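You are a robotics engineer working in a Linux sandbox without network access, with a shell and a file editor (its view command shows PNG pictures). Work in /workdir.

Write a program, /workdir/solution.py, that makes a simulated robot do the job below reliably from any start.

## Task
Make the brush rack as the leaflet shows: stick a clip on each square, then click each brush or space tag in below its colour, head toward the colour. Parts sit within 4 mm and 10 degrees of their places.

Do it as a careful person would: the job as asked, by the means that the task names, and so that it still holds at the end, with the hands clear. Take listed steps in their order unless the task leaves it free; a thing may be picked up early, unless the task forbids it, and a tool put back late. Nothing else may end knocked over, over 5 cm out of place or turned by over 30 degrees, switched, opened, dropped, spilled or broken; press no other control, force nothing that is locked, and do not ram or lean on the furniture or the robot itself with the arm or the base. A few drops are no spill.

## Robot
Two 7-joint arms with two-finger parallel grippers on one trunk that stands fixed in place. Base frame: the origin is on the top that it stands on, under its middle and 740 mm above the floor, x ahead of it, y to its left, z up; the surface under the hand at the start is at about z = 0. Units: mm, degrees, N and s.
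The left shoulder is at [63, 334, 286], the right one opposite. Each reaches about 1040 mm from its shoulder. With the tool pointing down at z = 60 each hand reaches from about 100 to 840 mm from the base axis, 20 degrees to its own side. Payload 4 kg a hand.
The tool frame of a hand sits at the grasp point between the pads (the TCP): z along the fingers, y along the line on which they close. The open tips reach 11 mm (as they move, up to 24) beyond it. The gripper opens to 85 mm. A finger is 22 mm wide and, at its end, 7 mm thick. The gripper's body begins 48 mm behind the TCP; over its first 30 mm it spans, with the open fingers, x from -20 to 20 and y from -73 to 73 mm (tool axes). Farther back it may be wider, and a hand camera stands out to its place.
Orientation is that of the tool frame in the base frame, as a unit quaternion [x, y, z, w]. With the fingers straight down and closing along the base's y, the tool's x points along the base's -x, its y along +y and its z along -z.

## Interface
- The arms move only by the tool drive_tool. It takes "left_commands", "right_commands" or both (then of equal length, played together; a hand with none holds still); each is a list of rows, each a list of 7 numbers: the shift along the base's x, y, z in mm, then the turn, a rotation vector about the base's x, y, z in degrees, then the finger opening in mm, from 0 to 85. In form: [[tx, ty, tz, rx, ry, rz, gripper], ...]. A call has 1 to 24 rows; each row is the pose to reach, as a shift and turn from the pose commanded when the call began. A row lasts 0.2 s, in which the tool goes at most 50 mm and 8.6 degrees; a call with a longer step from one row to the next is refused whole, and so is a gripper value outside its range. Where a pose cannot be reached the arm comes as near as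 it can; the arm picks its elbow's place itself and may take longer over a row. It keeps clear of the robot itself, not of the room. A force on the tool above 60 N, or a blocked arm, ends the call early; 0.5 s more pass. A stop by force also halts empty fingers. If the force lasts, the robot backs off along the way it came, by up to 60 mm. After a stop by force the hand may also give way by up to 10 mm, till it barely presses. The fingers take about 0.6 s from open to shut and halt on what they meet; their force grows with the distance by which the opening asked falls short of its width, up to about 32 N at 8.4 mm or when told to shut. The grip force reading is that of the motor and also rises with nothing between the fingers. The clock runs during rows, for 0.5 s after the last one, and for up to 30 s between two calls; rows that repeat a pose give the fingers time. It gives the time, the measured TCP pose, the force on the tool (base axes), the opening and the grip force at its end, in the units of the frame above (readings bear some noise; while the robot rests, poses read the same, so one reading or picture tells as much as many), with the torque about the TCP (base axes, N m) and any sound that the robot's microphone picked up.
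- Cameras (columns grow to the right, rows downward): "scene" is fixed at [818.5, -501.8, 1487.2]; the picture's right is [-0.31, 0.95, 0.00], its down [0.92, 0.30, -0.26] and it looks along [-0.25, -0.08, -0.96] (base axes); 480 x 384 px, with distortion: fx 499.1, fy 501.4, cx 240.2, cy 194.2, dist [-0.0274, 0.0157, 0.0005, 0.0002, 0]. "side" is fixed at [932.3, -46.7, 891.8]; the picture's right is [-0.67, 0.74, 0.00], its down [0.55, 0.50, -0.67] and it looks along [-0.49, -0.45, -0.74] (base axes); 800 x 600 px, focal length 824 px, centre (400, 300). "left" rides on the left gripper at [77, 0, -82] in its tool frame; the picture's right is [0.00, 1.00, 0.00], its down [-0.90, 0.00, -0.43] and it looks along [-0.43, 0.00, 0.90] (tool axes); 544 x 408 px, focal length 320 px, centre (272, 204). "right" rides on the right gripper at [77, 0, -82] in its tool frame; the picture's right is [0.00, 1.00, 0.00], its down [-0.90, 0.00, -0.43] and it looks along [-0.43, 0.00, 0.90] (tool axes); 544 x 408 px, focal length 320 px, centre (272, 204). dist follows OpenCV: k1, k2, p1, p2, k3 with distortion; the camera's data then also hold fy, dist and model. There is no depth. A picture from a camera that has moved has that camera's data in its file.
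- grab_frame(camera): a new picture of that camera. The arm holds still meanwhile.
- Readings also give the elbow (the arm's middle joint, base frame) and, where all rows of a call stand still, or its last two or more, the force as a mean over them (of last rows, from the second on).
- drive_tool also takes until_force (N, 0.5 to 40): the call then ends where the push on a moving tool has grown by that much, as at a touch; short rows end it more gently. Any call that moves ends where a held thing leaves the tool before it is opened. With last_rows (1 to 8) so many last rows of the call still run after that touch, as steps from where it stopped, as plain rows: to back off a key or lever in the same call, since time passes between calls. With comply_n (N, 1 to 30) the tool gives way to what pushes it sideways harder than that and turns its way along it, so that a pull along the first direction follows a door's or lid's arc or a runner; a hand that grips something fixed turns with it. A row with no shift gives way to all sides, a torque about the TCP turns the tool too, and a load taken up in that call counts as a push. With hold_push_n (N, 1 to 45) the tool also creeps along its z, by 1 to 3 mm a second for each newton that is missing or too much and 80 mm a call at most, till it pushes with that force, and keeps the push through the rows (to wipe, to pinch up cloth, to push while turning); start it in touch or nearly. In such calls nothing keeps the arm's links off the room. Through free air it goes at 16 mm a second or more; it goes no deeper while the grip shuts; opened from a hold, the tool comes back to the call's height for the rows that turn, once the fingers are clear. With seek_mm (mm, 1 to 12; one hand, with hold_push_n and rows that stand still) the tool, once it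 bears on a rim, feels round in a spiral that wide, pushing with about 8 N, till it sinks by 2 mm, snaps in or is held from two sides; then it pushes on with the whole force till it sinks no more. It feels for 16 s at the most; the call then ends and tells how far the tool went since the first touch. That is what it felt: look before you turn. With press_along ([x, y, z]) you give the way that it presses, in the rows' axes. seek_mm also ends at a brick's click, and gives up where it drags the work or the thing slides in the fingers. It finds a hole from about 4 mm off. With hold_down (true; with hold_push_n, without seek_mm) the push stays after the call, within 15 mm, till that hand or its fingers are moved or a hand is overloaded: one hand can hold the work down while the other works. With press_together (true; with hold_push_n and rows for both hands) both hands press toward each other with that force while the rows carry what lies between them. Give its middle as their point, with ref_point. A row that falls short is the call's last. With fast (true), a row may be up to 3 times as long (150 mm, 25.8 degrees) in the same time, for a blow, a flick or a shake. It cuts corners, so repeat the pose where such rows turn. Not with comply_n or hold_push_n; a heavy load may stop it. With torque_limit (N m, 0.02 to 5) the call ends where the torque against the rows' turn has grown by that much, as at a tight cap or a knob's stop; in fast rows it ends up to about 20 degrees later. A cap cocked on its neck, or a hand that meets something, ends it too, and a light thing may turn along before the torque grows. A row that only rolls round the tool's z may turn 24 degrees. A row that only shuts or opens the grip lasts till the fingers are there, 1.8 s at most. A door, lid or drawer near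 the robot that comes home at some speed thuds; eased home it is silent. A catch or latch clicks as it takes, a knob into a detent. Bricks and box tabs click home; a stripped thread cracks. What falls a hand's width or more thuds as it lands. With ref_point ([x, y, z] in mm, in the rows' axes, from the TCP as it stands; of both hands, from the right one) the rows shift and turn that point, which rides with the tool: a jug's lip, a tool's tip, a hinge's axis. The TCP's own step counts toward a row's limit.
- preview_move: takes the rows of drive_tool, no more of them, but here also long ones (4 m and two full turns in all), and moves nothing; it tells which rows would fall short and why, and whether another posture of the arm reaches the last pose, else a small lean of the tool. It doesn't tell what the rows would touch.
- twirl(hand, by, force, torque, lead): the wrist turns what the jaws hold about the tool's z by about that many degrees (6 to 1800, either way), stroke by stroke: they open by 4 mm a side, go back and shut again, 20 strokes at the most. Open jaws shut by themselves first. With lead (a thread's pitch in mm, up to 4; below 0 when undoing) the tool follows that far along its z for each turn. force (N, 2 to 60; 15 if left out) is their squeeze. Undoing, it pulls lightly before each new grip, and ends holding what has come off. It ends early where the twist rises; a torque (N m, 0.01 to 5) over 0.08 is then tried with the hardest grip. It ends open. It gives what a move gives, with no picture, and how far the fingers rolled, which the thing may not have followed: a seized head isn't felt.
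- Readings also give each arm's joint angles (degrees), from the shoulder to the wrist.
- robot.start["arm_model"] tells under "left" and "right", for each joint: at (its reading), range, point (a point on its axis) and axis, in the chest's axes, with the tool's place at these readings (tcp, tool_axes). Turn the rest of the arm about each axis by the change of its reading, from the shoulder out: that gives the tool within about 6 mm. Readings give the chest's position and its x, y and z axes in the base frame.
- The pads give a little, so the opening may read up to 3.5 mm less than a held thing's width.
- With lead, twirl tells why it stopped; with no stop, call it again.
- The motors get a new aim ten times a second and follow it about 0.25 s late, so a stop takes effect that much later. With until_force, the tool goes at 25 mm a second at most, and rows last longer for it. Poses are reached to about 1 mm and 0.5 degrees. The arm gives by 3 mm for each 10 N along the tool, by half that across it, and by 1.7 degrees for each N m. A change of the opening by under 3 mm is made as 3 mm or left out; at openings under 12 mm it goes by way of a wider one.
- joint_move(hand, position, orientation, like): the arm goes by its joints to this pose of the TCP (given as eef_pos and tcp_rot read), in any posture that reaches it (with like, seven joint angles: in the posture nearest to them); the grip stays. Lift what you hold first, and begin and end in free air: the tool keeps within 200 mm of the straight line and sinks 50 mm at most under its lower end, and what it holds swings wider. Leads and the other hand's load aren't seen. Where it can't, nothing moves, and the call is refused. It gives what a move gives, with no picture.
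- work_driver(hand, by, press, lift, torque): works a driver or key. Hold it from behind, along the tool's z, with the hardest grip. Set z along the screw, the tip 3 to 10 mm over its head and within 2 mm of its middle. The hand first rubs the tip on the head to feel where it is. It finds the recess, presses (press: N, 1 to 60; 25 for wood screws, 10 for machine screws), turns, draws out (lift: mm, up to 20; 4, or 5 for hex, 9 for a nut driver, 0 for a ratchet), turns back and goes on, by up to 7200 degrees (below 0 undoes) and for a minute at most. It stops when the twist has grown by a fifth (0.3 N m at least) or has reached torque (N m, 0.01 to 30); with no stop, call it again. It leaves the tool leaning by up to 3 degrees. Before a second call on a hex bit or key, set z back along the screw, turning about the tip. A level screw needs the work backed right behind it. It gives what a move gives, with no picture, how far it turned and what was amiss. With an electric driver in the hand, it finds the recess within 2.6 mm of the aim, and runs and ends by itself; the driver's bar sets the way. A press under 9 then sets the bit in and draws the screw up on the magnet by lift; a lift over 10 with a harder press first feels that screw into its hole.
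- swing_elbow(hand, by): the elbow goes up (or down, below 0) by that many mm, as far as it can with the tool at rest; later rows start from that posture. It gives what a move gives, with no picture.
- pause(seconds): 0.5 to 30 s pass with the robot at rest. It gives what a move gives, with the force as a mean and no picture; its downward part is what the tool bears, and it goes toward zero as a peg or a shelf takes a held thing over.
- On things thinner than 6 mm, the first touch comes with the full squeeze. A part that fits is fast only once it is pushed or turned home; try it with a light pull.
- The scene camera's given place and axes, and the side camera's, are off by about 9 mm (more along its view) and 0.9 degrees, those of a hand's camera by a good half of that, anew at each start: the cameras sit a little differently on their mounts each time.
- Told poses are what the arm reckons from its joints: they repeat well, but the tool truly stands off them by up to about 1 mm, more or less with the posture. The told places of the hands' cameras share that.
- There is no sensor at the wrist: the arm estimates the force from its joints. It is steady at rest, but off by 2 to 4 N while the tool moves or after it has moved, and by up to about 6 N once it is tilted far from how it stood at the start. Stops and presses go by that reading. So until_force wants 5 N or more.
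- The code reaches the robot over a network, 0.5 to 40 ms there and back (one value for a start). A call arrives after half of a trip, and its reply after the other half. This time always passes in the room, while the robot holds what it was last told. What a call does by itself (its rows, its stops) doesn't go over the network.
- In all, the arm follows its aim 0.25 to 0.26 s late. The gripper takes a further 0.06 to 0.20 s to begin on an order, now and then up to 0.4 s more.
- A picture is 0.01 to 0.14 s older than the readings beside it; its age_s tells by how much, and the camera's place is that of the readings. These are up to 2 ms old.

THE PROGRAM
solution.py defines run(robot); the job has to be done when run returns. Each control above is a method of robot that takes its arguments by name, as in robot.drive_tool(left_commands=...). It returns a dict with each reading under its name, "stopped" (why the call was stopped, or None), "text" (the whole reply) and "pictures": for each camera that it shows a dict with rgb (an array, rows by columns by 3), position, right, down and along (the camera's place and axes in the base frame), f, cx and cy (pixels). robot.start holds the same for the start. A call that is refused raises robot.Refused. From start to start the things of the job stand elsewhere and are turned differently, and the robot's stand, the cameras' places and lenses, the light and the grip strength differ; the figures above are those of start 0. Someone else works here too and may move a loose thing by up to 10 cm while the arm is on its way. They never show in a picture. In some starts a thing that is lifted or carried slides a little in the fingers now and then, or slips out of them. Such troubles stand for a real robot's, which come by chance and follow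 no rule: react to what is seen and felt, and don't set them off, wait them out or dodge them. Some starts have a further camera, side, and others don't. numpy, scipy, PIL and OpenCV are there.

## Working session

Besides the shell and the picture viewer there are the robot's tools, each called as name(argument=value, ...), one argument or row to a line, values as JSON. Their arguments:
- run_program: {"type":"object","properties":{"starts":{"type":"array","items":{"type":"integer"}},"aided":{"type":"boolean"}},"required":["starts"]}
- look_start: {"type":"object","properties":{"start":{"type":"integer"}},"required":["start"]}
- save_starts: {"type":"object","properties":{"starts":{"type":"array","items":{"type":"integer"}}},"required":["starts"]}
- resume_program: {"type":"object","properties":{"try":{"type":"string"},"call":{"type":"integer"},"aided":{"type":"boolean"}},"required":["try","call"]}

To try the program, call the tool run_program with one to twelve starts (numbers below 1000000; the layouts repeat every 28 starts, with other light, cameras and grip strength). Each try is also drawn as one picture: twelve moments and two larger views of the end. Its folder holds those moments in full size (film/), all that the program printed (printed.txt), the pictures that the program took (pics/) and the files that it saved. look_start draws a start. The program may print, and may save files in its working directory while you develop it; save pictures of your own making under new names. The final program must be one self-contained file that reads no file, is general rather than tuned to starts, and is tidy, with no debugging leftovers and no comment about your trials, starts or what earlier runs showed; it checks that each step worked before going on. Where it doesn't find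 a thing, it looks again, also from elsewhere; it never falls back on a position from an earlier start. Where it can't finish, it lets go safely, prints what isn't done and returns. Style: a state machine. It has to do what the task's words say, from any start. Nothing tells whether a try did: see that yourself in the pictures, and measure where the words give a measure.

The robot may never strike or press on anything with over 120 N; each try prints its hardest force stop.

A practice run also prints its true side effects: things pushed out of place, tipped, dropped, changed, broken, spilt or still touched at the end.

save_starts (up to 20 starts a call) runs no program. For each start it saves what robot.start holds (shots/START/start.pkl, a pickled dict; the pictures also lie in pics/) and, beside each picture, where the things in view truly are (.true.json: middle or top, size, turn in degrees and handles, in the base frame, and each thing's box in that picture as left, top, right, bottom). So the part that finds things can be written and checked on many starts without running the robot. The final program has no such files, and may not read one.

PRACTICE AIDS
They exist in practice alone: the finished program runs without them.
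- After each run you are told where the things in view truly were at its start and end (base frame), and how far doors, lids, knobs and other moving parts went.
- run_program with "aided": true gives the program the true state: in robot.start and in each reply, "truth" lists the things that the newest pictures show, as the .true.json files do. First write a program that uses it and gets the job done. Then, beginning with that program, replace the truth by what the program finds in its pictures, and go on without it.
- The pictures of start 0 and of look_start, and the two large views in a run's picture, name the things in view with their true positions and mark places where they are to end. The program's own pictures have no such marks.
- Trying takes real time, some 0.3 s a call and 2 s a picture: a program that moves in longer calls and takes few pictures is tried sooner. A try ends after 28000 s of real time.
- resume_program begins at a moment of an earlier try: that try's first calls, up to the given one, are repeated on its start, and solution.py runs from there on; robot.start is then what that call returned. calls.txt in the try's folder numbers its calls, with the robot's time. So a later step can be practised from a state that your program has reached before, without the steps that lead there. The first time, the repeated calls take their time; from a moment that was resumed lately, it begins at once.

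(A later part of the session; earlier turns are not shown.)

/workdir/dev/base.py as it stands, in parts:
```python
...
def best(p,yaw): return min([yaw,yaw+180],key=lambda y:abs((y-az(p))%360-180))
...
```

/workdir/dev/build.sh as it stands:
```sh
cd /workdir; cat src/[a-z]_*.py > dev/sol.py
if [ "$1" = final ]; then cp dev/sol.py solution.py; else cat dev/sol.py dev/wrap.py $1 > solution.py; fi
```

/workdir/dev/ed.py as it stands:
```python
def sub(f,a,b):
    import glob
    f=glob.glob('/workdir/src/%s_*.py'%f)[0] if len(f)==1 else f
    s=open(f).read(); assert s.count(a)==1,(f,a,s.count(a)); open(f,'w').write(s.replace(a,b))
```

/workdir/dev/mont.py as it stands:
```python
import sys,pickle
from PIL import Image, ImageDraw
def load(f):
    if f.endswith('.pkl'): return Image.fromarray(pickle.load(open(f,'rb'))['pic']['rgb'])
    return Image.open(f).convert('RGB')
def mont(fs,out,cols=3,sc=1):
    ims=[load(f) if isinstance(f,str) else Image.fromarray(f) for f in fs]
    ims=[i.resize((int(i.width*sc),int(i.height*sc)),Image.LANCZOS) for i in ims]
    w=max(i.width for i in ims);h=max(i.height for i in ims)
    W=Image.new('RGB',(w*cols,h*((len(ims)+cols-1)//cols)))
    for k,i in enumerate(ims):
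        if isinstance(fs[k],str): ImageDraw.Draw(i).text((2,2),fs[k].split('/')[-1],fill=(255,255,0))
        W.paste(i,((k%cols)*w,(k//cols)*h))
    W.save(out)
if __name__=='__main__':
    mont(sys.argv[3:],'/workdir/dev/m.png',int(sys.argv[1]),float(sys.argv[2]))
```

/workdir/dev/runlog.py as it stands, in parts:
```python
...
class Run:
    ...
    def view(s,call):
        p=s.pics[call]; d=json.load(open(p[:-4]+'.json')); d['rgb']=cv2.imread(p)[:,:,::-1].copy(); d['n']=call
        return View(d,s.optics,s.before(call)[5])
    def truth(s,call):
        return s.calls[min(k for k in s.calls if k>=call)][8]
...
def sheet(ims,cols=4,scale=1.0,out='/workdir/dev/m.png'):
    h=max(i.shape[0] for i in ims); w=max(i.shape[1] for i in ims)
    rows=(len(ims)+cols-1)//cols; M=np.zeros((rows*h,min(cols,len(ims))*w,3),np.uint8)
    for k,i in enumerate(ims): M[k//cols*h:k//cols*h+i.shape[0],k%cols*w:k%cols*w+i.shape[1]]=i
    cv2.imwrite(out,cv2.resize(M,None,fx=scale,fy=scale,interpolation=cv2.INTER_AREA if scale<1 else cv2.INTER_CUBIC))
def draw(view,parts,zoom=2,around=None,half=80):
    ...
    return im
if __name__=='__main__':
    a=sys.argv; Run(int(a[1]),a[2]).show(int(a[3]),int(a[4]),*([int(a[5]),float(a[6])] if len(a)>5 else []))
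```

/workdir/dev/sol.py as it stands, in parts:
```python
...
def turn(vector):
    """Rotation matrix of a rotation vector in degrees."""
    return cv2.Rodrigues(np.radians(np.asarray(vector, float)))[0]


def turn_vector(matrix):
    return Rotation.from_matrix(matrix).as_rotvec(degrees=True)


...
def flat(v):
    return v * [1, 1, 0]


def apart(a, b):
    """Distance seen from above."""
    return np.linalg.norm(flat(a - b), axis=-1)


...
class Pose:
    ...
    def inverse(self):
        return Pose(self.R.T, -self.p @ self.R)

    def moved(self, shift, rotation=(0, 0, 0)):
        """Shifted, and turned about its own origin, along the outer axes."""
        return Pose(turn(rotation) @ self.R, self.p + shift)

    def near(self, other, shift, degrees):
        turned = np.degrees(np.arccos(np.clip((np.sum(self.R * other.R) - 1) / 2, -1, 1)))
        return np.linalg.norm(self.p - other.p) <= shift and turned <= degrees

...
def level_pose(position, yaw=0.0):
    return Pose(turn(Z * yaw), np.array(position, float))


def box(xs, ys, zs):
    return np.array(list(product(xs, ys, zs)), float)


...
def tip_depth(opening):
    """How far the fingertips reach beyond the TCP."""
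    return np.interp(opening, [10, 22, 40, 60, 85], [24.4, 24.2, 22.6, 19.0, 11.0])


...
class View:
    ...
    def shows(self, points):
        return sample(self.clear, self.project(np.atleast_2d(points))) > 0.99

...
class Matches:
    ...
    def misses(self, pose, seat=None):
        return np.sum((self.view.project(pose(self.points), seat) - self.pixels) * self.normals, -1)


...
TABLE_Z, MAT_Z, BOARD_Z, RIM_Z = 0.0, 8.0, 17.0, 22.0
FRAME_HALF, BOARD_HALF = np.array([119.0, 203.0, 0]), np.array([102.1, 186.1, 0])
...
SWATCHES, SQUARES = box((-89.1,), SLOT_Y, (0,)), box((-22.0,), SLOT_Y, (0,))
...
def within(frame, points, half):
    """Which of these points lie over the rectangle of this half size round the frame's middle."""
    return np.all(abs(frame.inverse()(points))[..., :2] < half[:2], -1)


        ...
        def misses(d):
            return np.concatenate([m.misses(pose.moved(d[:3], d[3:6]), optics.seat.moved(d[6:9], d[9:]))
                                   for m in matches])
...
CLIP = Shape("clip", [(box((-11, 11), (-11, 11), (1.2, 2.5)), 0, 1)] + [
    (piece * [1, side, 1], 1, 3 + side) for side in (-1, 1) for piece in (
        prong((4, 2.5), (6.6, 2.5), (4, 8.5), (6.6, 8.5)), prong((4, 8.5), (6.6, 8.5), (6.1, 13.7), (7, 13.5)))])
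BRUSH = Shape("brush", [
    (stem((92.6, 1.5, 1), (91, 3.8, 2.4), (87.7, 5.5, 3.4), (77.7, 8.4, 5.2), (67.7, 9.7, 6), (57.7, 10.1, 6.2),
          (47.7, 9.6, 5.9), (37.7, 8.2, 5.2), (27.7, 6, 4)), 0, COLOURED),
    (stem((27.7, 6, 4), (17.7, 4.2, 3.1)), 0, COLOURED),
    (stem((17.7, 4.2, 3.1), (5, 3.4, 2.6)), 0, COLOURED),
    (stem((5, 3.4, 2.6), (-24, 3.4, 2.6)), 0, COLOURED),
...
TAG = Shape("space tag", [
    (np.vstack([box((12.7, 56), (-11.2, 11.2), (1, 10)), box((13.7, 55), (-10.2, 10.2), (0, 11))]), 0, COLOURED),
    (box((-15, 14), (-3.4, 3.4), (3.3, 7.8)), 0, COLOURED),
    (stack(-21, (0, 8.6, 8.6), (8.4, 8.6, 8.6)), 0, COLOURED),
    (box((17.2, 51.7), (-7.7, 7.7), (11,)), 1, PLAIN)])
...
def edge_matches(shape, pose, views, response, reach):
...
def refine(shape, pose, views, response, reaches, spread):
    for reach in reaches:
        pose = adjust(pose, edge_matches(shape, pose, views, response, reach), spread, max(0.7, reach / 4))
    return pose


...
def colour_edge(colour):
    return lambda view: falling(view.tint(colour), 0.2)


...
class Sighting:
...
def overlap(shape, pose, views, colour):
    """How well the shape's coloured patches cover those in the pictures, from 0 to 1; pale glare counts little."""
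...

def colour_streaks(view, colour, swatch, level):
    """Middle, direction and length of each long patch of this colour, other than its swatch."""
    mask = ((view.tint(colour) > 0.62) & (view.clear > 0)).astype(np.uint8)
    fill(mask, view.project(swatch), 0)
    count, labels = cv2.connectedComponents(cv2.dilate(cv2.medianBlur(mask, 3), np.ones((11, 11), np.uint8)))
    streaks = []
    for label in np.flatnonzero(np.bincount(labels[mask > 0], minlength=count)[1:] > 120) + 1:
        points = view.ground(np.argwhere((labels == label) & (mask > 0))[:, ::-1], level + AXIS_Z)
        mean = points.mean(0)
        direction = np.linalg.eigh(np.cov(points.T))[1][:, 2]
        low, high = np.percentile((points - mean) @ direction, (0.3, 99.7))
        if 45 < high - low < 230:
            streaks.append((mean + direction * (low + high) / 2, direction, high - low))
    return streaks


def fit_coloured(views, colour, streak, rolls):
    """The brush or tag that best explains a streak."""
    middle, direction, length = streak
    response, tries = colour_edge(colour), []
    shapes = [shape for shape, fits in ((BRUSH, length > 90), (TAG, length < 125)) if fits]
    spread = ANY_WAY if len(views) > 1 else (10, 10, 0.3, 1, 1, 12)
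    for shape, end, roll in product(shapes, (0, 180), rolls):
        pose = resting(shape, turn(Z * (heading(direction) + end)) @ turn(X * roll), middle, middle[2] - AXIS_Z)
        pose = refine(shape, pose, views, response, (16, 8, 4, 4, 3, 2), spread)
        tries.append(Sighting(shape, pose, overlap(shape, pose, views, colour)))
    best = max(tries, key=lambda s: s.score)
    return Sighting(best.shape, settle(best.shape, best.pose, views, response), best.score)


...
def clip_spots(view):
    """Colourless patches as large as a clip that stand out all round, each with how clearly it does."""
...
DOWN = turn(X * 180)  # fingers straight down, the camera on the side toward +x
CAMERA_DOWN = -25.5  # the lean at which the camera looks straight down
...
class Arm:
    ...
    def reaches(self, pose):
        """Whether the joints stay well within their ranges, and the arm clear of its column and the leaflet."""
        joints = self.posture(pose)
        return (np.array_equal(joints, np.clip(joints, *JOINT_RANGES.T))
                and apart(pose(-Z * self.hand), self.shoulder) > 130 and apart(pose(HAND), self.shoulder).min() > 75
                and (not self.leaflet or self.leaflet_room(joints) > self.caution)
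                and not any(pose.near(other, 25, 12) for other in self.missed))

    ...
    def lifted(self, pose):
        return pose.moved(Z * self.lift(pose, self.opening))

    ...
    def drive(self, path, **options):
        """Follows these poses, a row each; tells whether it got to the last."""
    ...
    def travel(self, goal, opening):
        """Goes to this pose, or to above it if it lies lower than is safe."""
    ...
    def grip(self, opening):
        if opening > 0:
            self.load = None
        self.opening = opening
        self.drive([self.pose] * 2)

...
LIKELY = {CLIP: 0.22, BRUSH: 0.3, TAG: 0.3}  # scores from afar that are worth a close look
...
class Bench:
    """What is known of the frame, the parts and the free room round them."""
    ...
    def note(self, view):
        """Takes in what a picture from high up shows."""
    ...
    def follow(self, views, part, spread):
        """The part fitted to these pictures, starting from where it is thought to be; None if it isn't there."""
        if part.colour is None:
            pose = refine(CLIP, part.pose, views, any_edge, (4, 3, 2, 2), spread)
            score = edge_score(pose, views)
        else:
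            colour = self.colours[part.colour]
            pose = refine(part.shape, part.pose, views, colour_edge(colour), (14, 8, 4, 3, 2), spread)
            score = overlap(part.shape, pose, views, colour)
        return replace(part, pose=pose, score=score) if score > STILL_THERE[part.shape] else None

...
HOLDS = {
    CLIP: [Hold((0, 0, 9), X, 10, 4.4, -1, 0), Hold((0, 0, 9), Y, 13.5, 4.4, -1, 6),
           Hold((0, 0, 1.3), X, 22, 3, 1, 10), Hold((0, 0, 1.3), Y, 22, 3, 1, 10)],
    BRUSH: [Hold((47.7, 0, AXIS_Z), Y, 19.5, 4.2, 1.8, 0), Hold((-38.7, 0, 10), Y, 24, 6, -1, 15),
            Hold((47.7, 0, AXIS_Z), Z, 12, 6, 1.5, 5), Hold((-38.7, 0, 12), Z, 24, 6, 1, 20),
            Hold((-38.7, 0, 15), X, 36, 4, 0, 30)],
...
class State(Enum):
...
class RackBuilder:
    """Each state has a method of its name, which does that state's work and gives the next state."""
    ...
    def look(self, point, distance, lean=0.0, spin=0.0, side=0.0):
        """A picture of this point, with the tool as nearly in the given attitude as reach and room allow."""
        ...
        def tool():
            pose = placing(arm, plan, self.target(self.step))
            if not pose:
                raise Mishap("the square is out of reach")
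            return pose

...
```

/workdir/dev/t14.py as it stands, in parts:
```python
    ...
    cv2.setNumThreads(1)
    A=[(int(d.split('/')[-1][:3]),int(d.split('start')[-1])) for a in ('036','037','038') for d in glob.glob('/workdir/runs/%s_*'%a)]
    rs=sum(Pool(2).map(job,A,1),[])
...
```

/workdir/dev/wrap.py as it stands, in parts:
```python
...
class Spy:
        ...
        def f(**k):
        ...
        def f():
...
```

```bash
cd /workdir/dev; python - <<'E'
from ed import sub
sub('c','''def colour_streaks(''','''def colour_score(shape, pose, views, colour):
    """How well a brush or tag in this pose explains the pictures by its patches and its edges: about 0.9 at best."""
    on_edge = [m.weights * (abs(m.misses(pose)) < 1.2) for m in edge_matches(shape, pose, views, colour_edge(colour), 2)]
    return 0.75 * overlap(shape, pose, views, colour) + 0.4 * np.mean(np.concatenate(on_edge or [[0]]))


def colour_streaks(''')
sub('c','Sighting(shape, pose, overlap(shape, pose, views, colour))','Sighting(shape, pose, colour_score(shape, pose, views, colour))')
sub('e','score = overlap(part.shape','score = colour_score(part.shape')
E
sh build.sh; OMP_NUM_THREADS=1 python t14.py | tail -1
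cat > t16.py <<'E'
from runlog import *
ims=[]; rows=[]
for d in sorted(glob.glob('/workdir/runs/03[678]_*')):
    n,st=int(d.split('/')[-1][:3]),int(d.split('start')[-1]); R=Run(n,st); txt=open(d+'/printed.txt').read()
    for m in re.finditer(r'#(\d+) t\d+ PLACE \(\d, (\d)\)\n((?: .*\n)*)(.*)',txt):
        if 'INJECTED' in m[4] or 'slipped' in m[4] or "didn't get" in m[4]: continue
        k=min(k for k in R.pics if k>int(m[1])); v=R.view(k); c=int(m[2]); shape=TAG if c in (1,4) else BRUSH; h=HOLDS[shape][0]
        Rm=R.frame.R; Rm=v.tool.R@np.round(v.tool.R.T@Rm)
        due=Pose(Rm,v.tool(Z*(tip_depth(h.width)-h.bite))-Rm@h.point)
        seen=refine(shape,due,[v],colour_edge(R.colours[c]),(14,8,4,3,2),(3,3,1,3,3,3))
        rel=due.inverse()@seen; a,b=colour_score(shape,due,[v],R.colours[c]),colour_score(shape,seen,[v],R.colours[c])
        fw=(v.tool.R@X)@(Rm@X)>0
        rows.append((n,st,k,c,fw,rel.p.round(1),turn_vector(rel.R).round(),round(a,2),round(b,2),m[3].strip()[:60],m[4][-30:] if m[4][0]!='#' else ''))
        if np.linalg.norm(turn_vector(rel.R))>6 or 'SLID' in m[3]: print(*rows[-1]); ims.append(draw(v,[(shape,due),(shape,seen)],1))
print(len(rows),sum(r[4] for r in rows),np.percentile([r[7] for r in rows],(0,10,50)),np.percentile([r[8] for r in rows],(0,10,50)))
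sheet(ims[:9],3,0.75)
E
python t16.py
```

```text
102 old bad 24 new bad 8 new scores [0.77 0.85 0.91]
36 24 514 3 True [-0.3 -1.  -0.2] [-10.  -1.  -0.] 0.74 0.79 #513 SLID [ 0.2 -1.1  0.4] tilt 0 -> 8 w 18.9 part has turned in the fingers
36 5 533 5 False [ 0.6 -0.4 -2.6] [-0. -2.  0.] 0.92 0.96 #532 SLID [-1.9 -0.3  0.6] tilt 0 -> 0 w 19.2 
37 1 465 3 True [-1.3  0.3 -0.3] [6. 1. 1.] 0.79 0.85  
37 9 454 3 True [-1.2  0.8  1.6] [ 8.  3. -0.] 0.84 0.84  
38 10 885 5 True [-0.8 -0.1  0.3] [-0.  1.  0.] 0.81 0.87 #887 SLID [20.9 -1.5 17.7] tilt 0 -> 0 w 19.2
     #887 ["st t met something over its place
38 10 906 5 True [-0.   0.1 -0.6] [ 0.  1. -0.] 0.84 0.86 #908 SLID [20.6 -2.4 18.1] tilt 0 -> 0 w 19.2
     #908 ["st t met something over its place
38 10 926 5 True [ 0.  -0.4 -0.5] [1. 1. 0.] 0.8 0.87 #928 SLID [19.7 -3.2 12.9] tilt 0 -> 0 w 19.2
     #928 ["st 
38 10 966 5 False [ 0.7 -0.3 -3.5] [ 1. -2.  1.] 0.86 0.93 #968 SLID [-21.    1.5  13.2] tilt 0 -> 0 w 19.2
     #968 [ t met something over its place
38 10 986 5 True [ 0.   0.3 -0.3] [-0.  1. -0.] 0.83 0.86 #988 SLID [21.2 -1.8 17.7] tilt 0 -> 0 w 19.2
     #988 ["st t met something over its place
38 10 1006 5 True [ 0.  -0.6 -2.2] [-5. -1.  0.] 0.78 0.86 #1005 SLID [0.2 0.6 1.2] tilt 0 -> 5 w 19.2
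     #1008 SLID  t met something over its place
38 10 1027 5 True [-0.1 -0.1 -0.7] [0. 1. 0.] 0.84 0.87 #1029 SLID [19.8 -2.7 18. ] tilt 0 -> 0 w 19.2
     #1029 [" t met something over its place
38 10 1047 5 True [-0.4  0.3 -0.5] [ 0.  1. -0.] 0.82 0.86 #1049 SLID [19.8 -1.9 12.6] tilt 0 -> 0 w 19.2
     #1049 [" 
38 11 1579 3 True [-0.8  0.5 -0.5] [ 0.  0. -0.] 0.78 0.79 #1581 SLID [ 9.3 -6.2  9.9] tilt 0 -> 0 w 19.1
     #1581 [" 
38 11 1730 3 False [-0.5  0.1 -0.9] [ 1. -1. -0.] 0.81 0.89 #1732 SLID [-9.5  6.7  9.9] tilt 0 -> 0 w 19.1
     #1732 [" 
38 12 769 6 True [-0.5  0.3  2.2] [8. 4. 0.] 0.8 0.84  part has turned in the fingers
38 12 786 6 True [-1.   0.3  2. ] [9. 4. 0.] 0.8 0.84  part has turned in the fingers
38 12 804 6 True [-1.   0.6  3.1] [9. 4. 0.] 0.82 0.85  part has turned in the fingers
38 12 821 6 True [-0.2  0.8  2.2] [ 8.  4. -0.] 0.8 0.84 #823 SLID [ 2.2 -1.  -5.4] tilt 0 -> 8 w 19.2 
38 12 860 6 True [-0.4  0.7  1.9] [ 8.  4. -0.] 0.83 0.85  part has turned in the fingers
38 12 877 6 True [-0.9  0.8  2.1] [ 8.  4. -0.] 0.82 0.85 #879 SLID [ 1.7 -0.1 -5.4] tilt 0 -> 8 w 19.2 
38 12 923 6 True [-0.7  0.9  2.1] [ 7.  4. -0.] 0.81 0.86 #925 SLID [ 1.2 -1.  -5.6] tilt 0 -> 9 w 19.2 
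38 13 889 3 True [-1.   0.5 -0.7] [ 2.  1. -1.] 0.79 0.87 #891 SLID [ 40.  -25.4   6.8] tilt 0 -> 0 w 19.1 
38 16 907 3 True [-0.5 -0.5 -0.1] [4. 1. 1.] 0.74 0.77 #909 SLID [ 0.5 -1.  -2. ] tilt 0 -> 3 w 19.0 
38 16 1212 5 True [-0.9 -0.3  0. ] [4. 0. 0.] 0.75 0.81 #1214 SLID [ 11.  -12.   15.7] tilt 0 -> 0 w 19.0
     #1214 t met something over its place
38 16 1232 5 False [-0.8  0.2  0.3] [ 1. -0.  0.] 0.88 0.93 #1234 SLID [-11.9  11.1  16.2] tilt 0 -> 0 w 19.0
     #1234 t met something over its place
180 127 [0.5  0.7  0.81] [0.56 0.79 0.89]
```

View /workdir/dev/m.png

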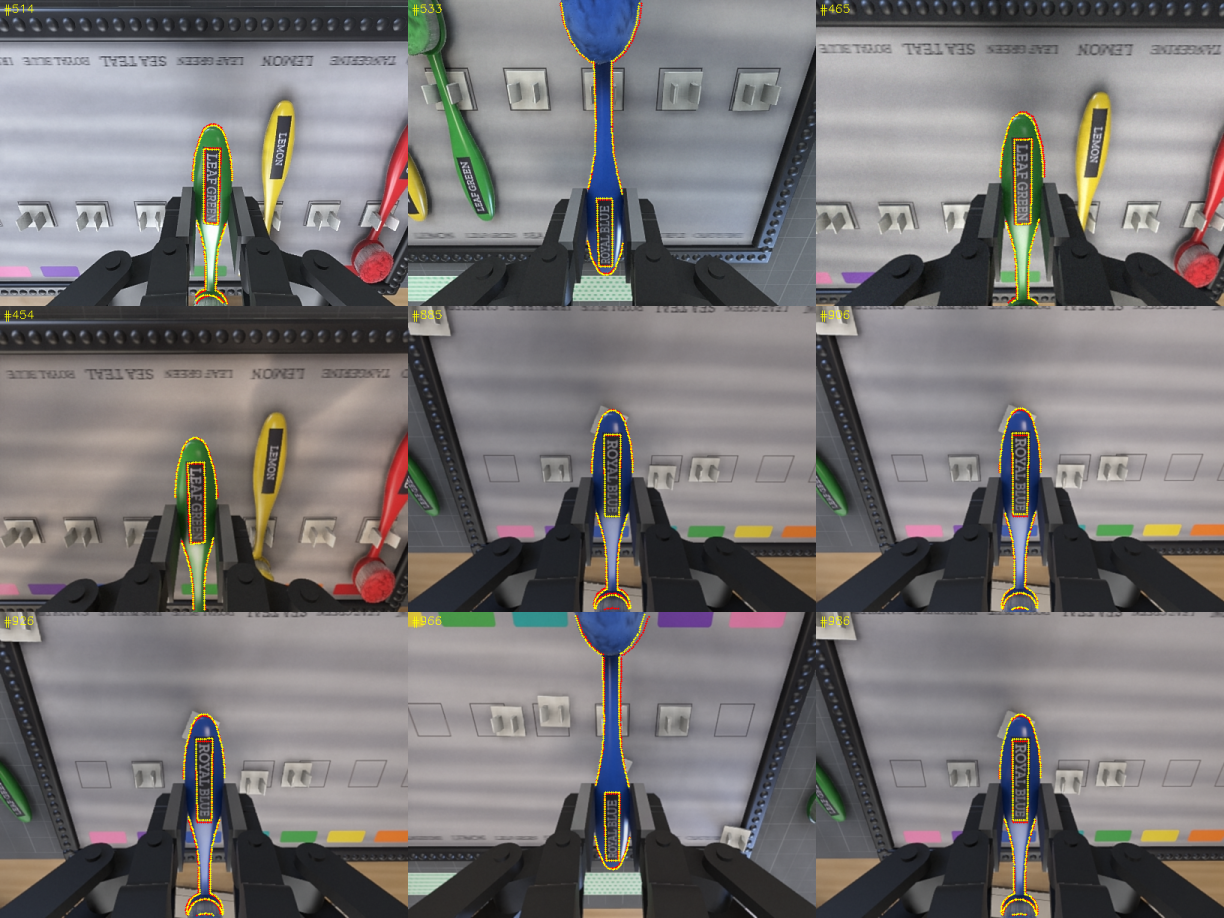

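```bash
cd /workdir/dev; python - <<'E'
from ed import sub
sub('g',"seen.near(view.tool @ plan.held, 12, 9)","seen.near(view.tool @ plan.held, 12, 14)")
E
sh build.sh; cat > t12.py <<'E'
from runlog import *
from multiprocessing import Pool
import time
def job(a):
    R=Run(*a); txt=open(R.dir+'/printed.txt').read(); res=[]; false=[]; t0=time.time(); n=0
    ks=set()
    for m in re.finditer(r'#(\d+) t\d+ RECOVER \(\d, None\)\n(?: .*\n)*#(\d+)',txt):
        ks|={k for k in R.pics if int(m[1])<k<=int(m[2])}
    for k in sorted(ks):
        v=R.view(k); b=Bench(R.home,R.colours,Pose(*R.log['leaflet'])); b.fitted={(c,c):Sighting(BRUSH,level_pose((900,0,0)),1,c) for c in range(8)}; b.note(v); n+=1
        T=[t for t in R.truth(k) if 'clip' in t['name']]; C=np.array([t['centre'] for t in T]); spots=clip_spots(v)
        for t in T:
            c=np.array(t['centre']); loc=R.home.inverse()(c)
            if not v.shows(c+box((-15,15),(-15,15),(0,))).all() or (apart(SQUARES,loc).min()<2 and t['tilt']<3): continue
            l=[l for l in b.leads if l.colour is None and apart(l.middle,c)<10]
            res.append((a,k,c,bool(within(R.home,c,FRAME_HALF)),t['tilt'],l[0].score if l else 0,max([s for p,s in spots if apart(p,c)<16],default=0)))
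        false+=[(a,k,l.middle,bool(within(R.home,l.middle,FRAME_HALF)),0,l.score,0) for l in b.leads if l.colour is None and apart(C,l.middle).min()>10]
    return res,false,n,time.time()-t0
if __name__=='__main__':
    cv2.setNumThreads(1)
    A=[(int(d.split('/')[-1][:3]),int(d.split('start')[-1])) for a in ('036','037','038') for d in glob.glob('/workdir/runs/%s_*'%a)]
    out=Pool(2).map(job,A,1); res=sum([o[0] for o in out],[]); false=sum([o[1] for o in out],[]); n=sum(o[2] for o in out)
    print('views',n,'s/view %.1f'%(sum(o[3] for o in out)/n))
    for name,sel in [('rack up',lambda r:r[3] and r[4]<40),('rack fallen',lambda r:r[3] and r[4]>=40),('mat up',lambda r:not r[3] and r[4]<40),('mat fallen',lambda r:not r[3] and r[4]>=40)]:
        s=np.array([r[5] for r in res if sel(r)]); print(name,len(s),'likely',(s>LIKELY[CLIP]).sum(),'nospot',sum(r[6]==0 for r in res if sel(r)),np.percentile(s,(5,25,50)) if len(s) else '')
    for rk in (True,False): print('false rack' if rk else 'false mat',sum(f[3]==rk for f in false),np.array(sorted([f[5] for f in false if f[3]==rk and f[5]>LIKELY[CLIP]])[::-1][:25]))
    ims=[]; seen=set()
    for grp in ([r for r in res if r[5]<=LIKELY[CLIP] and (r[3] or r[4]>40)][:30],sorted([f for f in false if f[3]],key=lambda f:-f[5])[:10],sorted([f for f in false if not f[3]],key=lambda f:-f[5])[:10]):
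        for r in grp:
            im=draw(Run(*r[0]).view(r[1]),[],2,r[2],32); cv2.putText(im,'%d %.2f %.2f'%r[4:],(2,122),0,0.42,(0,0,255),1); ims.append(im)
        ims+=[im*0]*(-len(ims)%10)
    sheet(ims,10)
E
OMP_NUM_THREADS=1 python t12.py
```

```text
views 48 s/view 0.8
rack up 78 likely 76 nospot 2 [0.31 0.37 0.42]
rack fallen 9 likely 0 nospot 9 [0. 0. 0.]
mat up 91 likely 89 nospot 2 [0.33 0.41 0.45]
mat fallen 8 likely 2 nospot 2 [0.   0.   0.07]
false rack 8 [0.29 0.24 0.23]
false mat 38 [0.27 0.23]
```

View /workdir/dev/m.png

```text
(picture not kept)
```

```bash
cd /workdir/dev; cat > e_fall.py <<'E'
_init=RackBuilder.__init__
def _init2(self,robot):
    _init(self,robot); self.rng=np.random.default_rng(int(robot.start['pictures']['right']['rgb'].sum())); self.dropped=[]
def _place2(self):
    arm,rng,b=self.arm,self.rng,self.bench
    for _ in range(3000):
        at=b.home((rng.uniform(-70,170),rng.uniform(-300,300),0))
        if min([apart(at,l.cloud).min() for l in b.leads if l.score>0.33]+[apart(at,d) for d in self.dropped])<25: continue
        pose=Pose(turn(turn(Z*rng.uniform(0,360))@X*rng.uniform(60,80))@turn(Z*rng.uniform(0,360))@DOWN,at)
        pose=arm.lifted(pose.moved(-pose.R@Z*24))
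        if arm.reaches(pose) and pose(Z*24)[2]<85: break
    arm.travel(pose,0); arm.grip(arm.width+25); arm.drive([arm.pose]*3)
    where=arm.pose(Z*24); sp=self.robot; ks=[]
    for d in (335,220): self.look(flat(where)+Z*MAT_Z,d,CAMERA_DOWN+5); ks.append(sp.n)
    t=min((t for t in sp.last['truth'] if 'clip' in t['name']),key=lambda t:apart(np.array(t['centre']),where)); c=np.array(t['centre'],float); self.dropped.append(c)
    for side in (-20,20): self.look(c,180,0,side=side); ks.append(sp.n)
    print('DROP',ks,where.round().tolist(),c.tolist(),t['tilt'])
    self.step.grasps=0
    return State.CHOOSE if len(self.dropped)<6 else State.DONE
RackBuilder.__init__=_init2; RackBuilder.place=_place2
_audit=lambda *a:None
E
sh build.sh dev/e_fall.py
```

```text
(no output)
```

run_program(
  starts=[17,18,20,25,26,27,10,15],
  aided=true,
)

```text
start 17: the program ran to its end; ended at 360 s after 186 calls; force stops 0; side effects: none; picture: runs/039_start17/film.png
truly, at the start (base frame, mm): beaded brush frame middle [336.0, -641.0, 15.0], turned 90.0 degrees; adhesive brush clip middle [498.0, -679.0, 15.0], turned 84.0 degrees; adhesive brush clip middle [531.0, -861.0, 15.0], turned -129.0 degrees; adhesive brush clip middle [505.0, -626.0, 15.0], turned 91.0 degrees; adhesive brush clip middle [544.0, -466.0, 15.0], turned -81.0 degrees; adhesive brush clip middle [481.0, -588.0, 15.0], turned 74.0 degrees; adhesive brush clip middle [486.0, -404.0, 15.0], turned 49.0 degrees; adhesive brush clip middle [556.0, -651.0, 12.0], turned -96.0 degrees; adhesive brush clip middle [431.0, -256.0, 15.0], turned -109.0 degrees; ink brush middle [320.0, -272.0, 20.0], turned 87.0 degrees; space tag middle [499.0, -244.0, 14.0], turned 38.0 degrees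; ink brush middle [507.0, -989.0, 20.0], turned 132.0 degrees; ink brush middle [298.0, -407.0, 20.0], turned 92.0 degrees; space tag middle [452.0, -887.0, 14.0], turned 115.0 degrees; ink brush middle [186.0, -1059.0, 16.0], turned -49.0 degrees; ink brush middle [310.0, -331.0, 20.0], turned 92.0 degrees
truly, at the end (base frame, mm): beaded brush frame middle [336.0, -641.0, 15.0], turned 90.0 degrees; adhesive brush clip middle [246.0, -510.0, 26.0], turned -178.0 degrees; adhesive brush clip middle [321.0, -631.0, 24.0], turned -34.0 degrees; adhesive brush clip middle [505.0, -626.0, 15.0], turned 91.0 degrees; adhesive brush clip middle [393.0, -411.0, 16.0], turned 144.0 degrees; adhesive brush clip middle [444.0, -361.0, 15.0], turned -140.0 degrees; adhesive brush clip middle [512.0, -388.0, 15.0], turned -153.0 degrees; adhesive brush clip middle [556.0, -651.0, 12.0], turned -96.0 degrees; adhesive brush clip middle [409.0, -764.0, 24.0], turned -35.0 degrees; ink brush middle [320.0, -272.0, 20.0], turned 87.0 degrees; space tag middle [499.0, -244.0, 14.0], turned 38.0 degrees; ink brush middle [507.0, -989.0, 20.0], turned 132.0 degrees; ink brush middle [304.0, -370.0, 20.0], turned 95.0 degrees; space tag middle [452.0, -887.0, 14.0], turned 115.0 degrees; ink brush middle [186.0, -1059.0, 16.0], turned -49.0 degrees; ink brush middle [310.0, -331.0, 20.0], turned 92.0 degrees

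start 18: the program ran to its end; ended at 563 s after 260 calls; force stops 0; side effects: none; picture: runs/039_start18/film.png
truly, at the start (base frame, mm): beaded brush frame middle [332.0, -650.0, 15.0], turned 90.0 degrees; adhesive brush clip middle [431.0, -1023.0, 15.0], turned -24.0 degrees; adhesive brush clip middle [495.0, -804.0, 15.0], turned 14.0 degrees; adhesive brush clip middle [558.0, -626.0, 7.0], turned -179.0 degrees; adhesive brush clip middle [503.0, -876.0, 15.0], turned 96.0 degrees; adhesive brush clip middle [561.0, -575.0, 11.0], turned -45.0 degrees; adhesive brush clip middle [513.0, -551.0, 15.0], turned 72.0 degrees; adhesive brush clip middle [555.0, -776.0, 11.0], turned 90.0 degrees; adhesive brush clip middle [537.0, -664.0, 15.0], turned -71.0 degrees; ink brush middle [231.0, -271.0, 20.0], turned -108.0 degrees; space tag middle [472.0, -288.0, 14.0], turned 110.0 degrees; ink brush middle [223.0, -1054.0, 20.0], turned -7.0 degrees; ink brush middle [507.0, -395.0, 19.0], turned -109.0 degrees; space tag middle [529.0, -960.0, 14.0], turned -108.0 degrees; ink brush middle [297.0, -1067.0, 18.0], turned -160.0 degrees; ink brush middle [313.0, -354.0, 20.0], turned -91.0 degrees
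truly, at the end (base frame, mm): beaded brush frame middle [332.0, -650.0, 15.0], turned 90.0 degrees; adhesive brush clip middle [420.0, -392.0, 15.0], turned 171.0 degrees; adhesive brush clip middle [495.0, -804.0, 15.0], turned 14.0 degrees; adhesive brush clip middle [334.0, -424.0, 15.0], turned -90.0 degrees; adhesive brush clip middle [276.0, -546.0, 24.0], turned 32.0 degrees; adhesive brush clip middle [561.0, -575.0, 11.0], turned -45.0 degrees; adhesive brush clip middle [404.0, -342.0, 17.0], turned 24.0 degrees; adhesive brush clip middle [487.0, -554.0, 15.0], turned 155.0 degrees; adhesive brush clip middle [357.0, -383.0, 15.0], turned 4.0 degrees; ink brush middle [231.0, -271.0, 20.0], turned -108.0 degrees; space tag middle [472.0, -288.0, 14.0], turned 110.0 degrees; ink brush middle [223.0, -1054.0, 20.0], turned -7.0 degrees; ink brush middle [507.0, -394.0, 19.0], turned -109.0 degrees; space tag middle [529.0, -960.0, 14.0], turned -108.0 degrees; ink brush middle [297.0, -1067.0, 18.0], turned -160.0 degrees; ink brush middle [313.0, -354.0, 20.0], turned -91.0 degrees

start 20: the program ran to its end; ended at 533 s after 259 calls; force stops 0; side effects: none; picture: runs/039_start20/film.png
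truly, at the start (base frame, mm): beaded brush frame middle [332.0, -650.0, 15.0], turned 90.0 degrees; adhesive brush clip middle [407.0, -1000.0, 15.0], turned 178.0 degrees; adhesive brush clip middle [507.0, -880.0, 15.0], turned 19.0 degrees; adhesive brush clip middle [510.0, -760.0, 15.0], turned -113.0 degrees; adhesive brush clip middle [513.0, -829.0, 15.0], turned -141.0 degrees; adhesive brush clip middle [509.0, -485.0, 15.0], turned -86.0 degrees; adhesive brush clip middle [552.0, -695.0, 12.0], turned -158.0 degrees; adhesive brush clip middle [551.0, -478.0, 13.0], turned -141.0 degrees; adhesive brush clip middle [558.0, -358.0, 11.0], turned 54.0 degrees; ink brush middle [399.0, -259.0, 20.0], turned 98.0 degrees; space tag middle [476.0, -386.0, 14.0], turned 170.0 degrees; ink brush middle [230.0, -1004.0, 20.0], turned -83.0 degrees; ink brush middle [310.0, -401.0, 20.0], turned 88.0 degrees; space tag middle [515.0, -956.0, 14.0], turned 8.0 degrees; ink brush middle [262.0, -1077.0, 18.0], turned 112.0 degrees; ink brush middle [236.0, -352.0, 20.0], turned -96.0 degrees
truly, at the end (base frame, mm): beaded brush frame middle [332.0, -650.0, 15.0], turned 90.0 degrees; adhesive brush clip middle [319.0, -739.0, 26.0], turned 1.0 degrees; adhesive brush clip middle [289.0, -427.0, 15.0], turned -175.0 degrees; adhesive brush clip middle [376.0, -562.0, 26.0], turned 51.0 degrees; adhesive brush clip middle [513.0, -829.0, 15.0], turned -141.0 degrees; adhesive brush clip middle [509.0, -485.0, 15.0], turned -86.0 degrees; adhesive brush clip middle [428.0, -943.0, 15.0], turned -6.0 degrees; adhesive brush clip middle [413.0, -561.0, 24.0], turned 63.0 degrees; adhesive brush clip middle [392.0, -798.0, 25.0], turned -116.0 degrees; ink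 brush middle [398.0, -259.0, 20.0], turned 98.0 degrees; space tag middle [476.0, -386.0, 14.0], turned 170.0 degrees; ink brush middle [230.0, -1004.0, 20.0], turned -83.0 degrees; ink brush middle [310.0, -401.0, 20.0], turned 88.0 degrees; space tag middle [515.0, -956.0, 14.0], turned 8.0 degrees; ink brush middle [262.0, -1077.0, 18.0], turned 112.0 degrees; ink brush middle [236.0, -352.0, 20.0], turned -96.0 degrees

start 25: the program ran to its end; ended at 452 s after 230 calls; force stops 0; side effects: none; picture: runs/039_start25/film.png
truly, at the start (base frame, mm): beaded brush frame middle [334.0, -652.0, 15.0], turned 90.0 degrees; adhesive brush clip middle [468.0, -1033.0, 15.0], turned 59.0 degrees; adhesive brush clip middle [529.0, -805.0, 15.0], turned 151.0 degrees; adhesive brush clip middle [462.0, -387.0, 15.0], turned -92.0 degrees; adhesive brush clip middle [551.0, -654.0, 14.0], turned 27.0 degrees; adhesive brush clip middle [541.0, -741.0, 15.0], turned -1.0 degrees; adhesive brush clip middle [537.0, -446.0, 15.0], turned -4.0 degrees; adhesive brush clip middle [279.0, -296.0, 15.0], turned -76.0 degrees; adhesive brush clip middle [500.0, -674.0, 15.0], turned 25.0 degrees; ink brush middle [451.0, -267.0, 20.0], turned -61.0 degrees; space tag middle [535.0, -389.0, 14.0], turned -104.0 degrees; ink brush middle [333.0, -1019.0, 20.0], turned 146.0 degrees; ink brush middle [313.0, -403.0, 20.0], turned 88.0 degrees; space tag middle [535.0, -1005.0, 14.0], turned -6.0 degrees; ink brush middle [196.0, -1056.0, 12.0], turned -173.0 degrees; ink brush middle [308.0, -342.0, 20.0], turned 92.0 degrees
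truly, at the end (base frame, mm): beaded brush frame middle [334.0, -652.0, 15.0], turned 90.0 degrees; adhesive brush clip middle [440.0, -945.0, 15.0], turned 98.0 degrees; adhesive brush clip middle [402.0, -479.0, 24.0], turned 114.0 degrees; adhesive brush clip middle [460.0, -419.0, 15.0], turned 81.0 degrees; adhesive brush clip middle [551.0, -654.0, 13.0], turned 27.0 degrees; adhesive brush clip middle [513.0, -419.0, 16.0], turned 78.0 degrees; adhesive brush clip middle [355.0, -693.0, 25.0], turned -139.0 degrees; adhesive brush clip middle [529.0, -771.0, 16.0], turned -132.0 degrees; adhesive brush clip middle [500.0, -674.0, 15.0], turned 25.0 degrees; ink brush middle [451.0, -267.0, 20.0], turned -61.0 degrees; space tag middle [535.0, -389.0, 14.0], turned -104.0 degrees; ink brush middle [333.0, -1019.0, 20.0], turned 146.0 degrees; ink brush middle [313.0, -403.0, 20.0], turned 88.0 degrees; space tag middle [535.0, -1005.0, 14.0], turned -6.0 degrees; ink brush middle [196.0, -1056.0, 12.0], turned -173.0 degrees; ink brush middle [308.0, -342.0, 20.0], turned 92.0 degrees

start 26: the program ran to its end; ended at 365 s after 188 calls; force stops 0; side effects: none; picture: runs/039_start26/film.png
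truly, at the start (base frame, mm): beaded brush frame middle [324.0, -688.0, 15.0], turned 90.0 degrees; adhesive brush clip middle [470.0, -695.0, 15.0], turned -2.0 degrees; adhesive brush clip middle [403.0, -946.0, 15.0], turned -37.0 degrees; adhesive brush clip middle [526.0, -469.0, 15.0], turned 141.0 degrees; adhesive brush clip middle [534.0, -800.0, 15.0], turned -116.0 degrees; adhesive brush clip middle [525.0, -647.0, 15.0], turned -60.0 degrees; adhesive brush clip middle [516.0, -316.0, 15.0], turned 97.0 degrees; adhesive brush clip middle [535.0, -739.0, 15.0], turned -80.0 degrees; adhesive brush clip middle [454.0, -374.0, 15.0], turned -28.0 degrees; ink brush middle [392.0, -276.0, 20.0], turned 88.0 degrees; space tag middle [222.0, -306.0, 14.0], turned -173.0 degrees; ink brush middle [520.0, -981.0, 20.0], turned -2.0 degrees; ink brush middle [303.0, -438.0, 20.0], turned 88.0 degrees; space tag middle [404.0, -1046.0, 14.0], turned -53.0 degrees; ink brush middle [248.0, -1044.0, 20.0], turned 150.0 degrees; ink brush middle [298.0, -377.0, 20.0], turned 92.0 degrees
truly, at the end (base frame, mm): beaded brush frame middle [324.0, -688.0, 15.0], turned 90.0 degrees; adhesive brush clip middle [470.0, -696.0, 15.0], turned -2.0 degrees; adhesive brush clip middle [501.0, -619.0, 17.0], turned 71.0 degrees; adhesive brush clip middle [275.0, -455.0, 16.0], turned -109.0 degrees; adhesive brush clip middle [387.0, -689.0, 24.0], turned -114.0 degrees; adhesive brush clip middle [525.0, -647.0, 15.0], turned -60.0 degrees; adhesive brush clip middle [348.0, -458.0, 17.0], turned 96.0 degrees; adhesive brush clip middle [283.0, -670.0, 25.0], turned -8.0 degrees; adhesive brush clip middle [518.0, -487.0, 16.0], turned 8.0 degrees; ink brush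 middle [392.0, -276.0, 20.0], turned 88.0 degrees; space tag middle [221.0, -306.0, 14.0], turned -173.0 degrees; ink brush middle [520.0, -982.0, 20.0], turned -2.0 degrees; ink brush middle [303.0, -438.0, 20.0], turned 88.0 degrees; space tag middle [404.0, -1046.0, 14.0], turned -53.0 degrees; ink brush middle [248.0, -1044.0, 20.0], turned 150.0 degrees; ink brush middle [298.0, -377.0, 20.0], turned 92.0 degrees

start 27: the program ran to its end; ended at 349 s after 186 calls; force stops 0; side effects: none; picture: runs/039_start27/film.png
truly, at the start (base frame, mm): beaded brush frame middle [332.0, -650.0, 15.0], turned 90.0 degrees; adhesive brush clip middle [540.0, -789.0, 15.0], turned 33.0 degrees; adhesive brush clip middle [507.0, -859.0, 15.0], turned -78.0 degrees; adhesive brush clip middle [540.0, -637.0, 15.0], turned 33.0 degrees; adhesive brush clip middle [532.0, -440.0, 15.0], turned 178.0 degrees; adhesive brush clip middle [514.0, -396.0, 15.0], turned -142.0 degrees; adhesive brush clip middle [489.0, -674.0, 15.0], turned 99.0 degrees; adhesive brush clip middle [443.0, -391.0, 15.0], turned 161.0 degrees; adhesive brush clip middle [540.0, -686.0, 15.0], turned 133.0 degrees; ink brush middle [231.0, -271.0, 20.0], turned -83.0 degrees; space tag middle [468.0, -288.0, 14.0], turned -55.0 degrees; ink brush middle [190.0, -977.0, 16.0], turned -111.0 degrees; ink brush middle [193.0, -407.0, 16.0], turned -87.0 degrees; space tag middle [469.0, -973.0, 14.0], turned -51.0 degrees; ink brush middle [323.0, -1076.0, 20.0], turned 80.0 degrees; ink brush middle [305.0, -339.0, 20.0], turned 92.0 degrees
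truly, at the end (base frame, mm): beaded brush frame middle [332.0, -650.0, 15.0], turned 90.0 degrees; adhesive brush clip middle [500.0, -592.0, 15.0], turned -87.0 degrees; adhesive brush clip middle [507.0, -859.0, 15.0], turned -78.0 degrees; adhesive brush clip middle [253.0, -822.0, 24.0], turned -18.0 degrees; adhesive brush clip middle [354.0, -789.0, 26.0], turned 15.0 degrees; adhesive brush clip middle [463.0, -428.0, 17.0], turned 37.0 degrees; adhesive brush clip middle [489.0, -674.0, 15.0], turned 99.0 degrees; adhesive brush clip middle [455.0, -955.0, 15.0], turned 122.0 degrees; adhesive brush clip middle [329.0, -508.0, 24.0], turned 167.0 degrees; ink brush middle [231.0, -271.0, 20.0], turned -83.0 degrees; space tag middle [468.0, -288.0, 14.0], turned -55.0 degrees; ink brush middle [190.0, -977.0, 16.0], turned -111.0 degrees; ink brush middle [193.0, -407.0, 16.0], turned -87.0 degrees; space tag middle [469.0, -974.0, 14.0], turned -51.0 degrees; ink brush middle [323.0, -1076.0, 20.0], turned 80.0 degrees; ink brush middle [305.0, -340.0, 20.0], turned 92.0 degrees

start 10: the program ran to its end; ended at 517 s after 258 calls; force stops 0; side effects: none; picture: runs/039_start10/film.png
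truly, at the start (base frame, mm): beaded brush frame middle [330.0, -655.0, 15.0], turned 90.0 degrees; adhesive brush clip middle [487.0, -916.0, 15.0], turned 4.0 degrees; adhesive brush clip middle [519.0, -1044.0, 15.0], turned -18.0 degrees; adhesive brush clip middle [479.0, -639.0, 15.0], turned -1.0 degrees; adhesive brush clip middle [422.0, -904.0, 15.0], turned 50.0 degrees; adhesive brush clip middle [506.0, -850.0, 15.0], turned 7.0 degrees; adhesive brush clip middle [481.0, -395.0, 15.0], turned 7.0 degrees; adhesive brush clip middle [511.0, -487.0, 15.0], turned 77.0 degrees; adhesive brush clip middle [557.0, -628.0, 11.0], turned -18.0 degrees; ink brush middle [312.0, -286.0, 20.0], turned 87.0 degrees; space tag middle [518.0, -303.0, 14.0], turned 166.0 degrees; ink brush middle [281.0, -915.0, 20.0], turned 109.0 degrees; ink brush middle [331.0, -412.0, 20.0], turned -78.0 degrees; space tag middle [494.0, -978.0, 14.0], turned 52.0 degrees; ink brush middle [304.0, -1024.0, 20.0], turned 93.0 degrees; ink brush middle [319.0, -332.0, 20.0], turned -86.0 degrees
truly, at the end (base frame, mm): beaded brush frame middle [330.0, -655.0, 15.0], turned 90.0 degrees; adhesive brush clip middle [292.0, -593.0, 24.0], turned -162.0 degrees; adhesive brush clip middle [263.0, -500.0, 24.0], turned 58.0 degrees; adhesive brush clip middle [346.0, -382.0, 15.0], turned 46.0 degrees; adhesive brush clip middle [346.0, -645.0, 24.0], turned -153.0 degrees; adhesive brush clip middle [506.0, -850.0, 15.0], turned 7.0 degrees; adhesive brush clip middle [312.0, -756.0, 26.0], turned -174.0 degrees; adhesive brush clip middle [398.0, -550.0, 24.0], turned -124.0 degrees; adhesive brush clip middle [360.0, -671.0, 25.0], turned 45.0 degrees; ink brush middle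 [312.0, -286.0, 20.0], turned 87.0 degrees; space tag middle [518.0, -303.0, 14.0], turned 166.0 degrees; ink brush middle [280.0, -915.0, 20.0], turned 109.0 degrees; ink brush middle [331.0, -412.0, 20.0], turned -78.0 degrees; space tag middle [494.0, -978.0, 14.0], turned 52.0 degrees; ink brush middle [304.0, -1024.0, 20.0], turned 93.0 degrees; ink brush middle [319.0, -332.0, 20.0], turned -86.0 degrees

start 15: the program ran to its end; ended at 459 s after 225 calls; force stops 0; side effects: none; picture: runs/039_start15/film.png
truly, at the start (base frame, mm): beaded brush frame middle [328.0, -648.0, 15.0], turned 91.0 degrees; adhesive brush clip middle [513.0, -755.0, 15.0], turned -152.0 degrees; adhesive brush clip middle [556.0, -641.0, 10.0], turned 116.0 degrees; adhesive brush clip middle [476.0, -673.0, 15.0], turned 29.0 degrees; adhesive brush clip middle [477.0, -539.0, 15.0], turned -148.0 degrees; adhesive brush clip middle [415.0, -909.0, 15.0], turned -89.0 degrees; adhesive brush clip middle [511.0, -454.0, 15.0], turned -118.0 degrees; adhesive brush clip middle [553.0, -833.0, 12.0], turned 128.0 degrees; adhesive brush clip middle [495.0, -618.0, 15.0], turned -54.0 degrees; ink brush middle [397.0, -229.0, 19.0], turned 179.0 degrees; space tag middle [504.0, -361.0, 14.0], turned -73.0 degrees; ink brush middle [365.0, -953.0, 20.0], turned -94.0 degrees; ink brush middle [301.0, -399.0, 20.0], turned 89.0 degrees; space tag middle [517.0, -900.0, 14.0], turned -99.0 degrees; ink brush middle [332.0, -1066.0, 19.0], turned 52.0 degrees; ink brush middle [272.0, -269.0, 20.0], turned 125.0 degrees
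truly, at the end (base frame, mm): beaded brush frame middle [328.0, -648.0, 15.0], turned 91.0 degrees; adhesive brush clip middle [494.0, -560.0, 15.0], turned -7.0 degrees; adhesive brush clip middle [308.0, -417.0, 18.0], turned -110.0 degrees; adhesive brush clip middle [434.0, -364.0, 15.0], turned 59.0 degrees; adhesive brush clip middle [477.0, -539.0, 15.0], turned -148.0 degrees; adhesive brush clip middle [257.0, -576.0, 25.0], turned -24.0 degrees; adhesive brush clip middle [411.0, -314.0, 16.0], turned -151.0 degrees; adhesive brush clip middle [362.0, -595.0, 24.0], turned -64.0 degrees; adhesive brush clip middle [495.0, -618.0, 15.0], turned -54.0 degrees; ink brush middle [397.0, -229.0, 19.0], turned 179.0 degrees; space tag middle [504.0, -361.0, 14.0], turned -73.0 degrees; ink brush middle [365.0, -953.0, 20.0], turned -94.0 degrees; ink brush middle [301.0, -399.0, 20.0], turned 89.0 degrees; space tag middle [517.0, -900.0, 14.0], turned -99.0 degrees; ink brush middle [332.0, -1066.0, 19.0], turned 52.0 degrees; ink brush middle [272.0, -269.0, 20.0], turned 125.0 degrees
```

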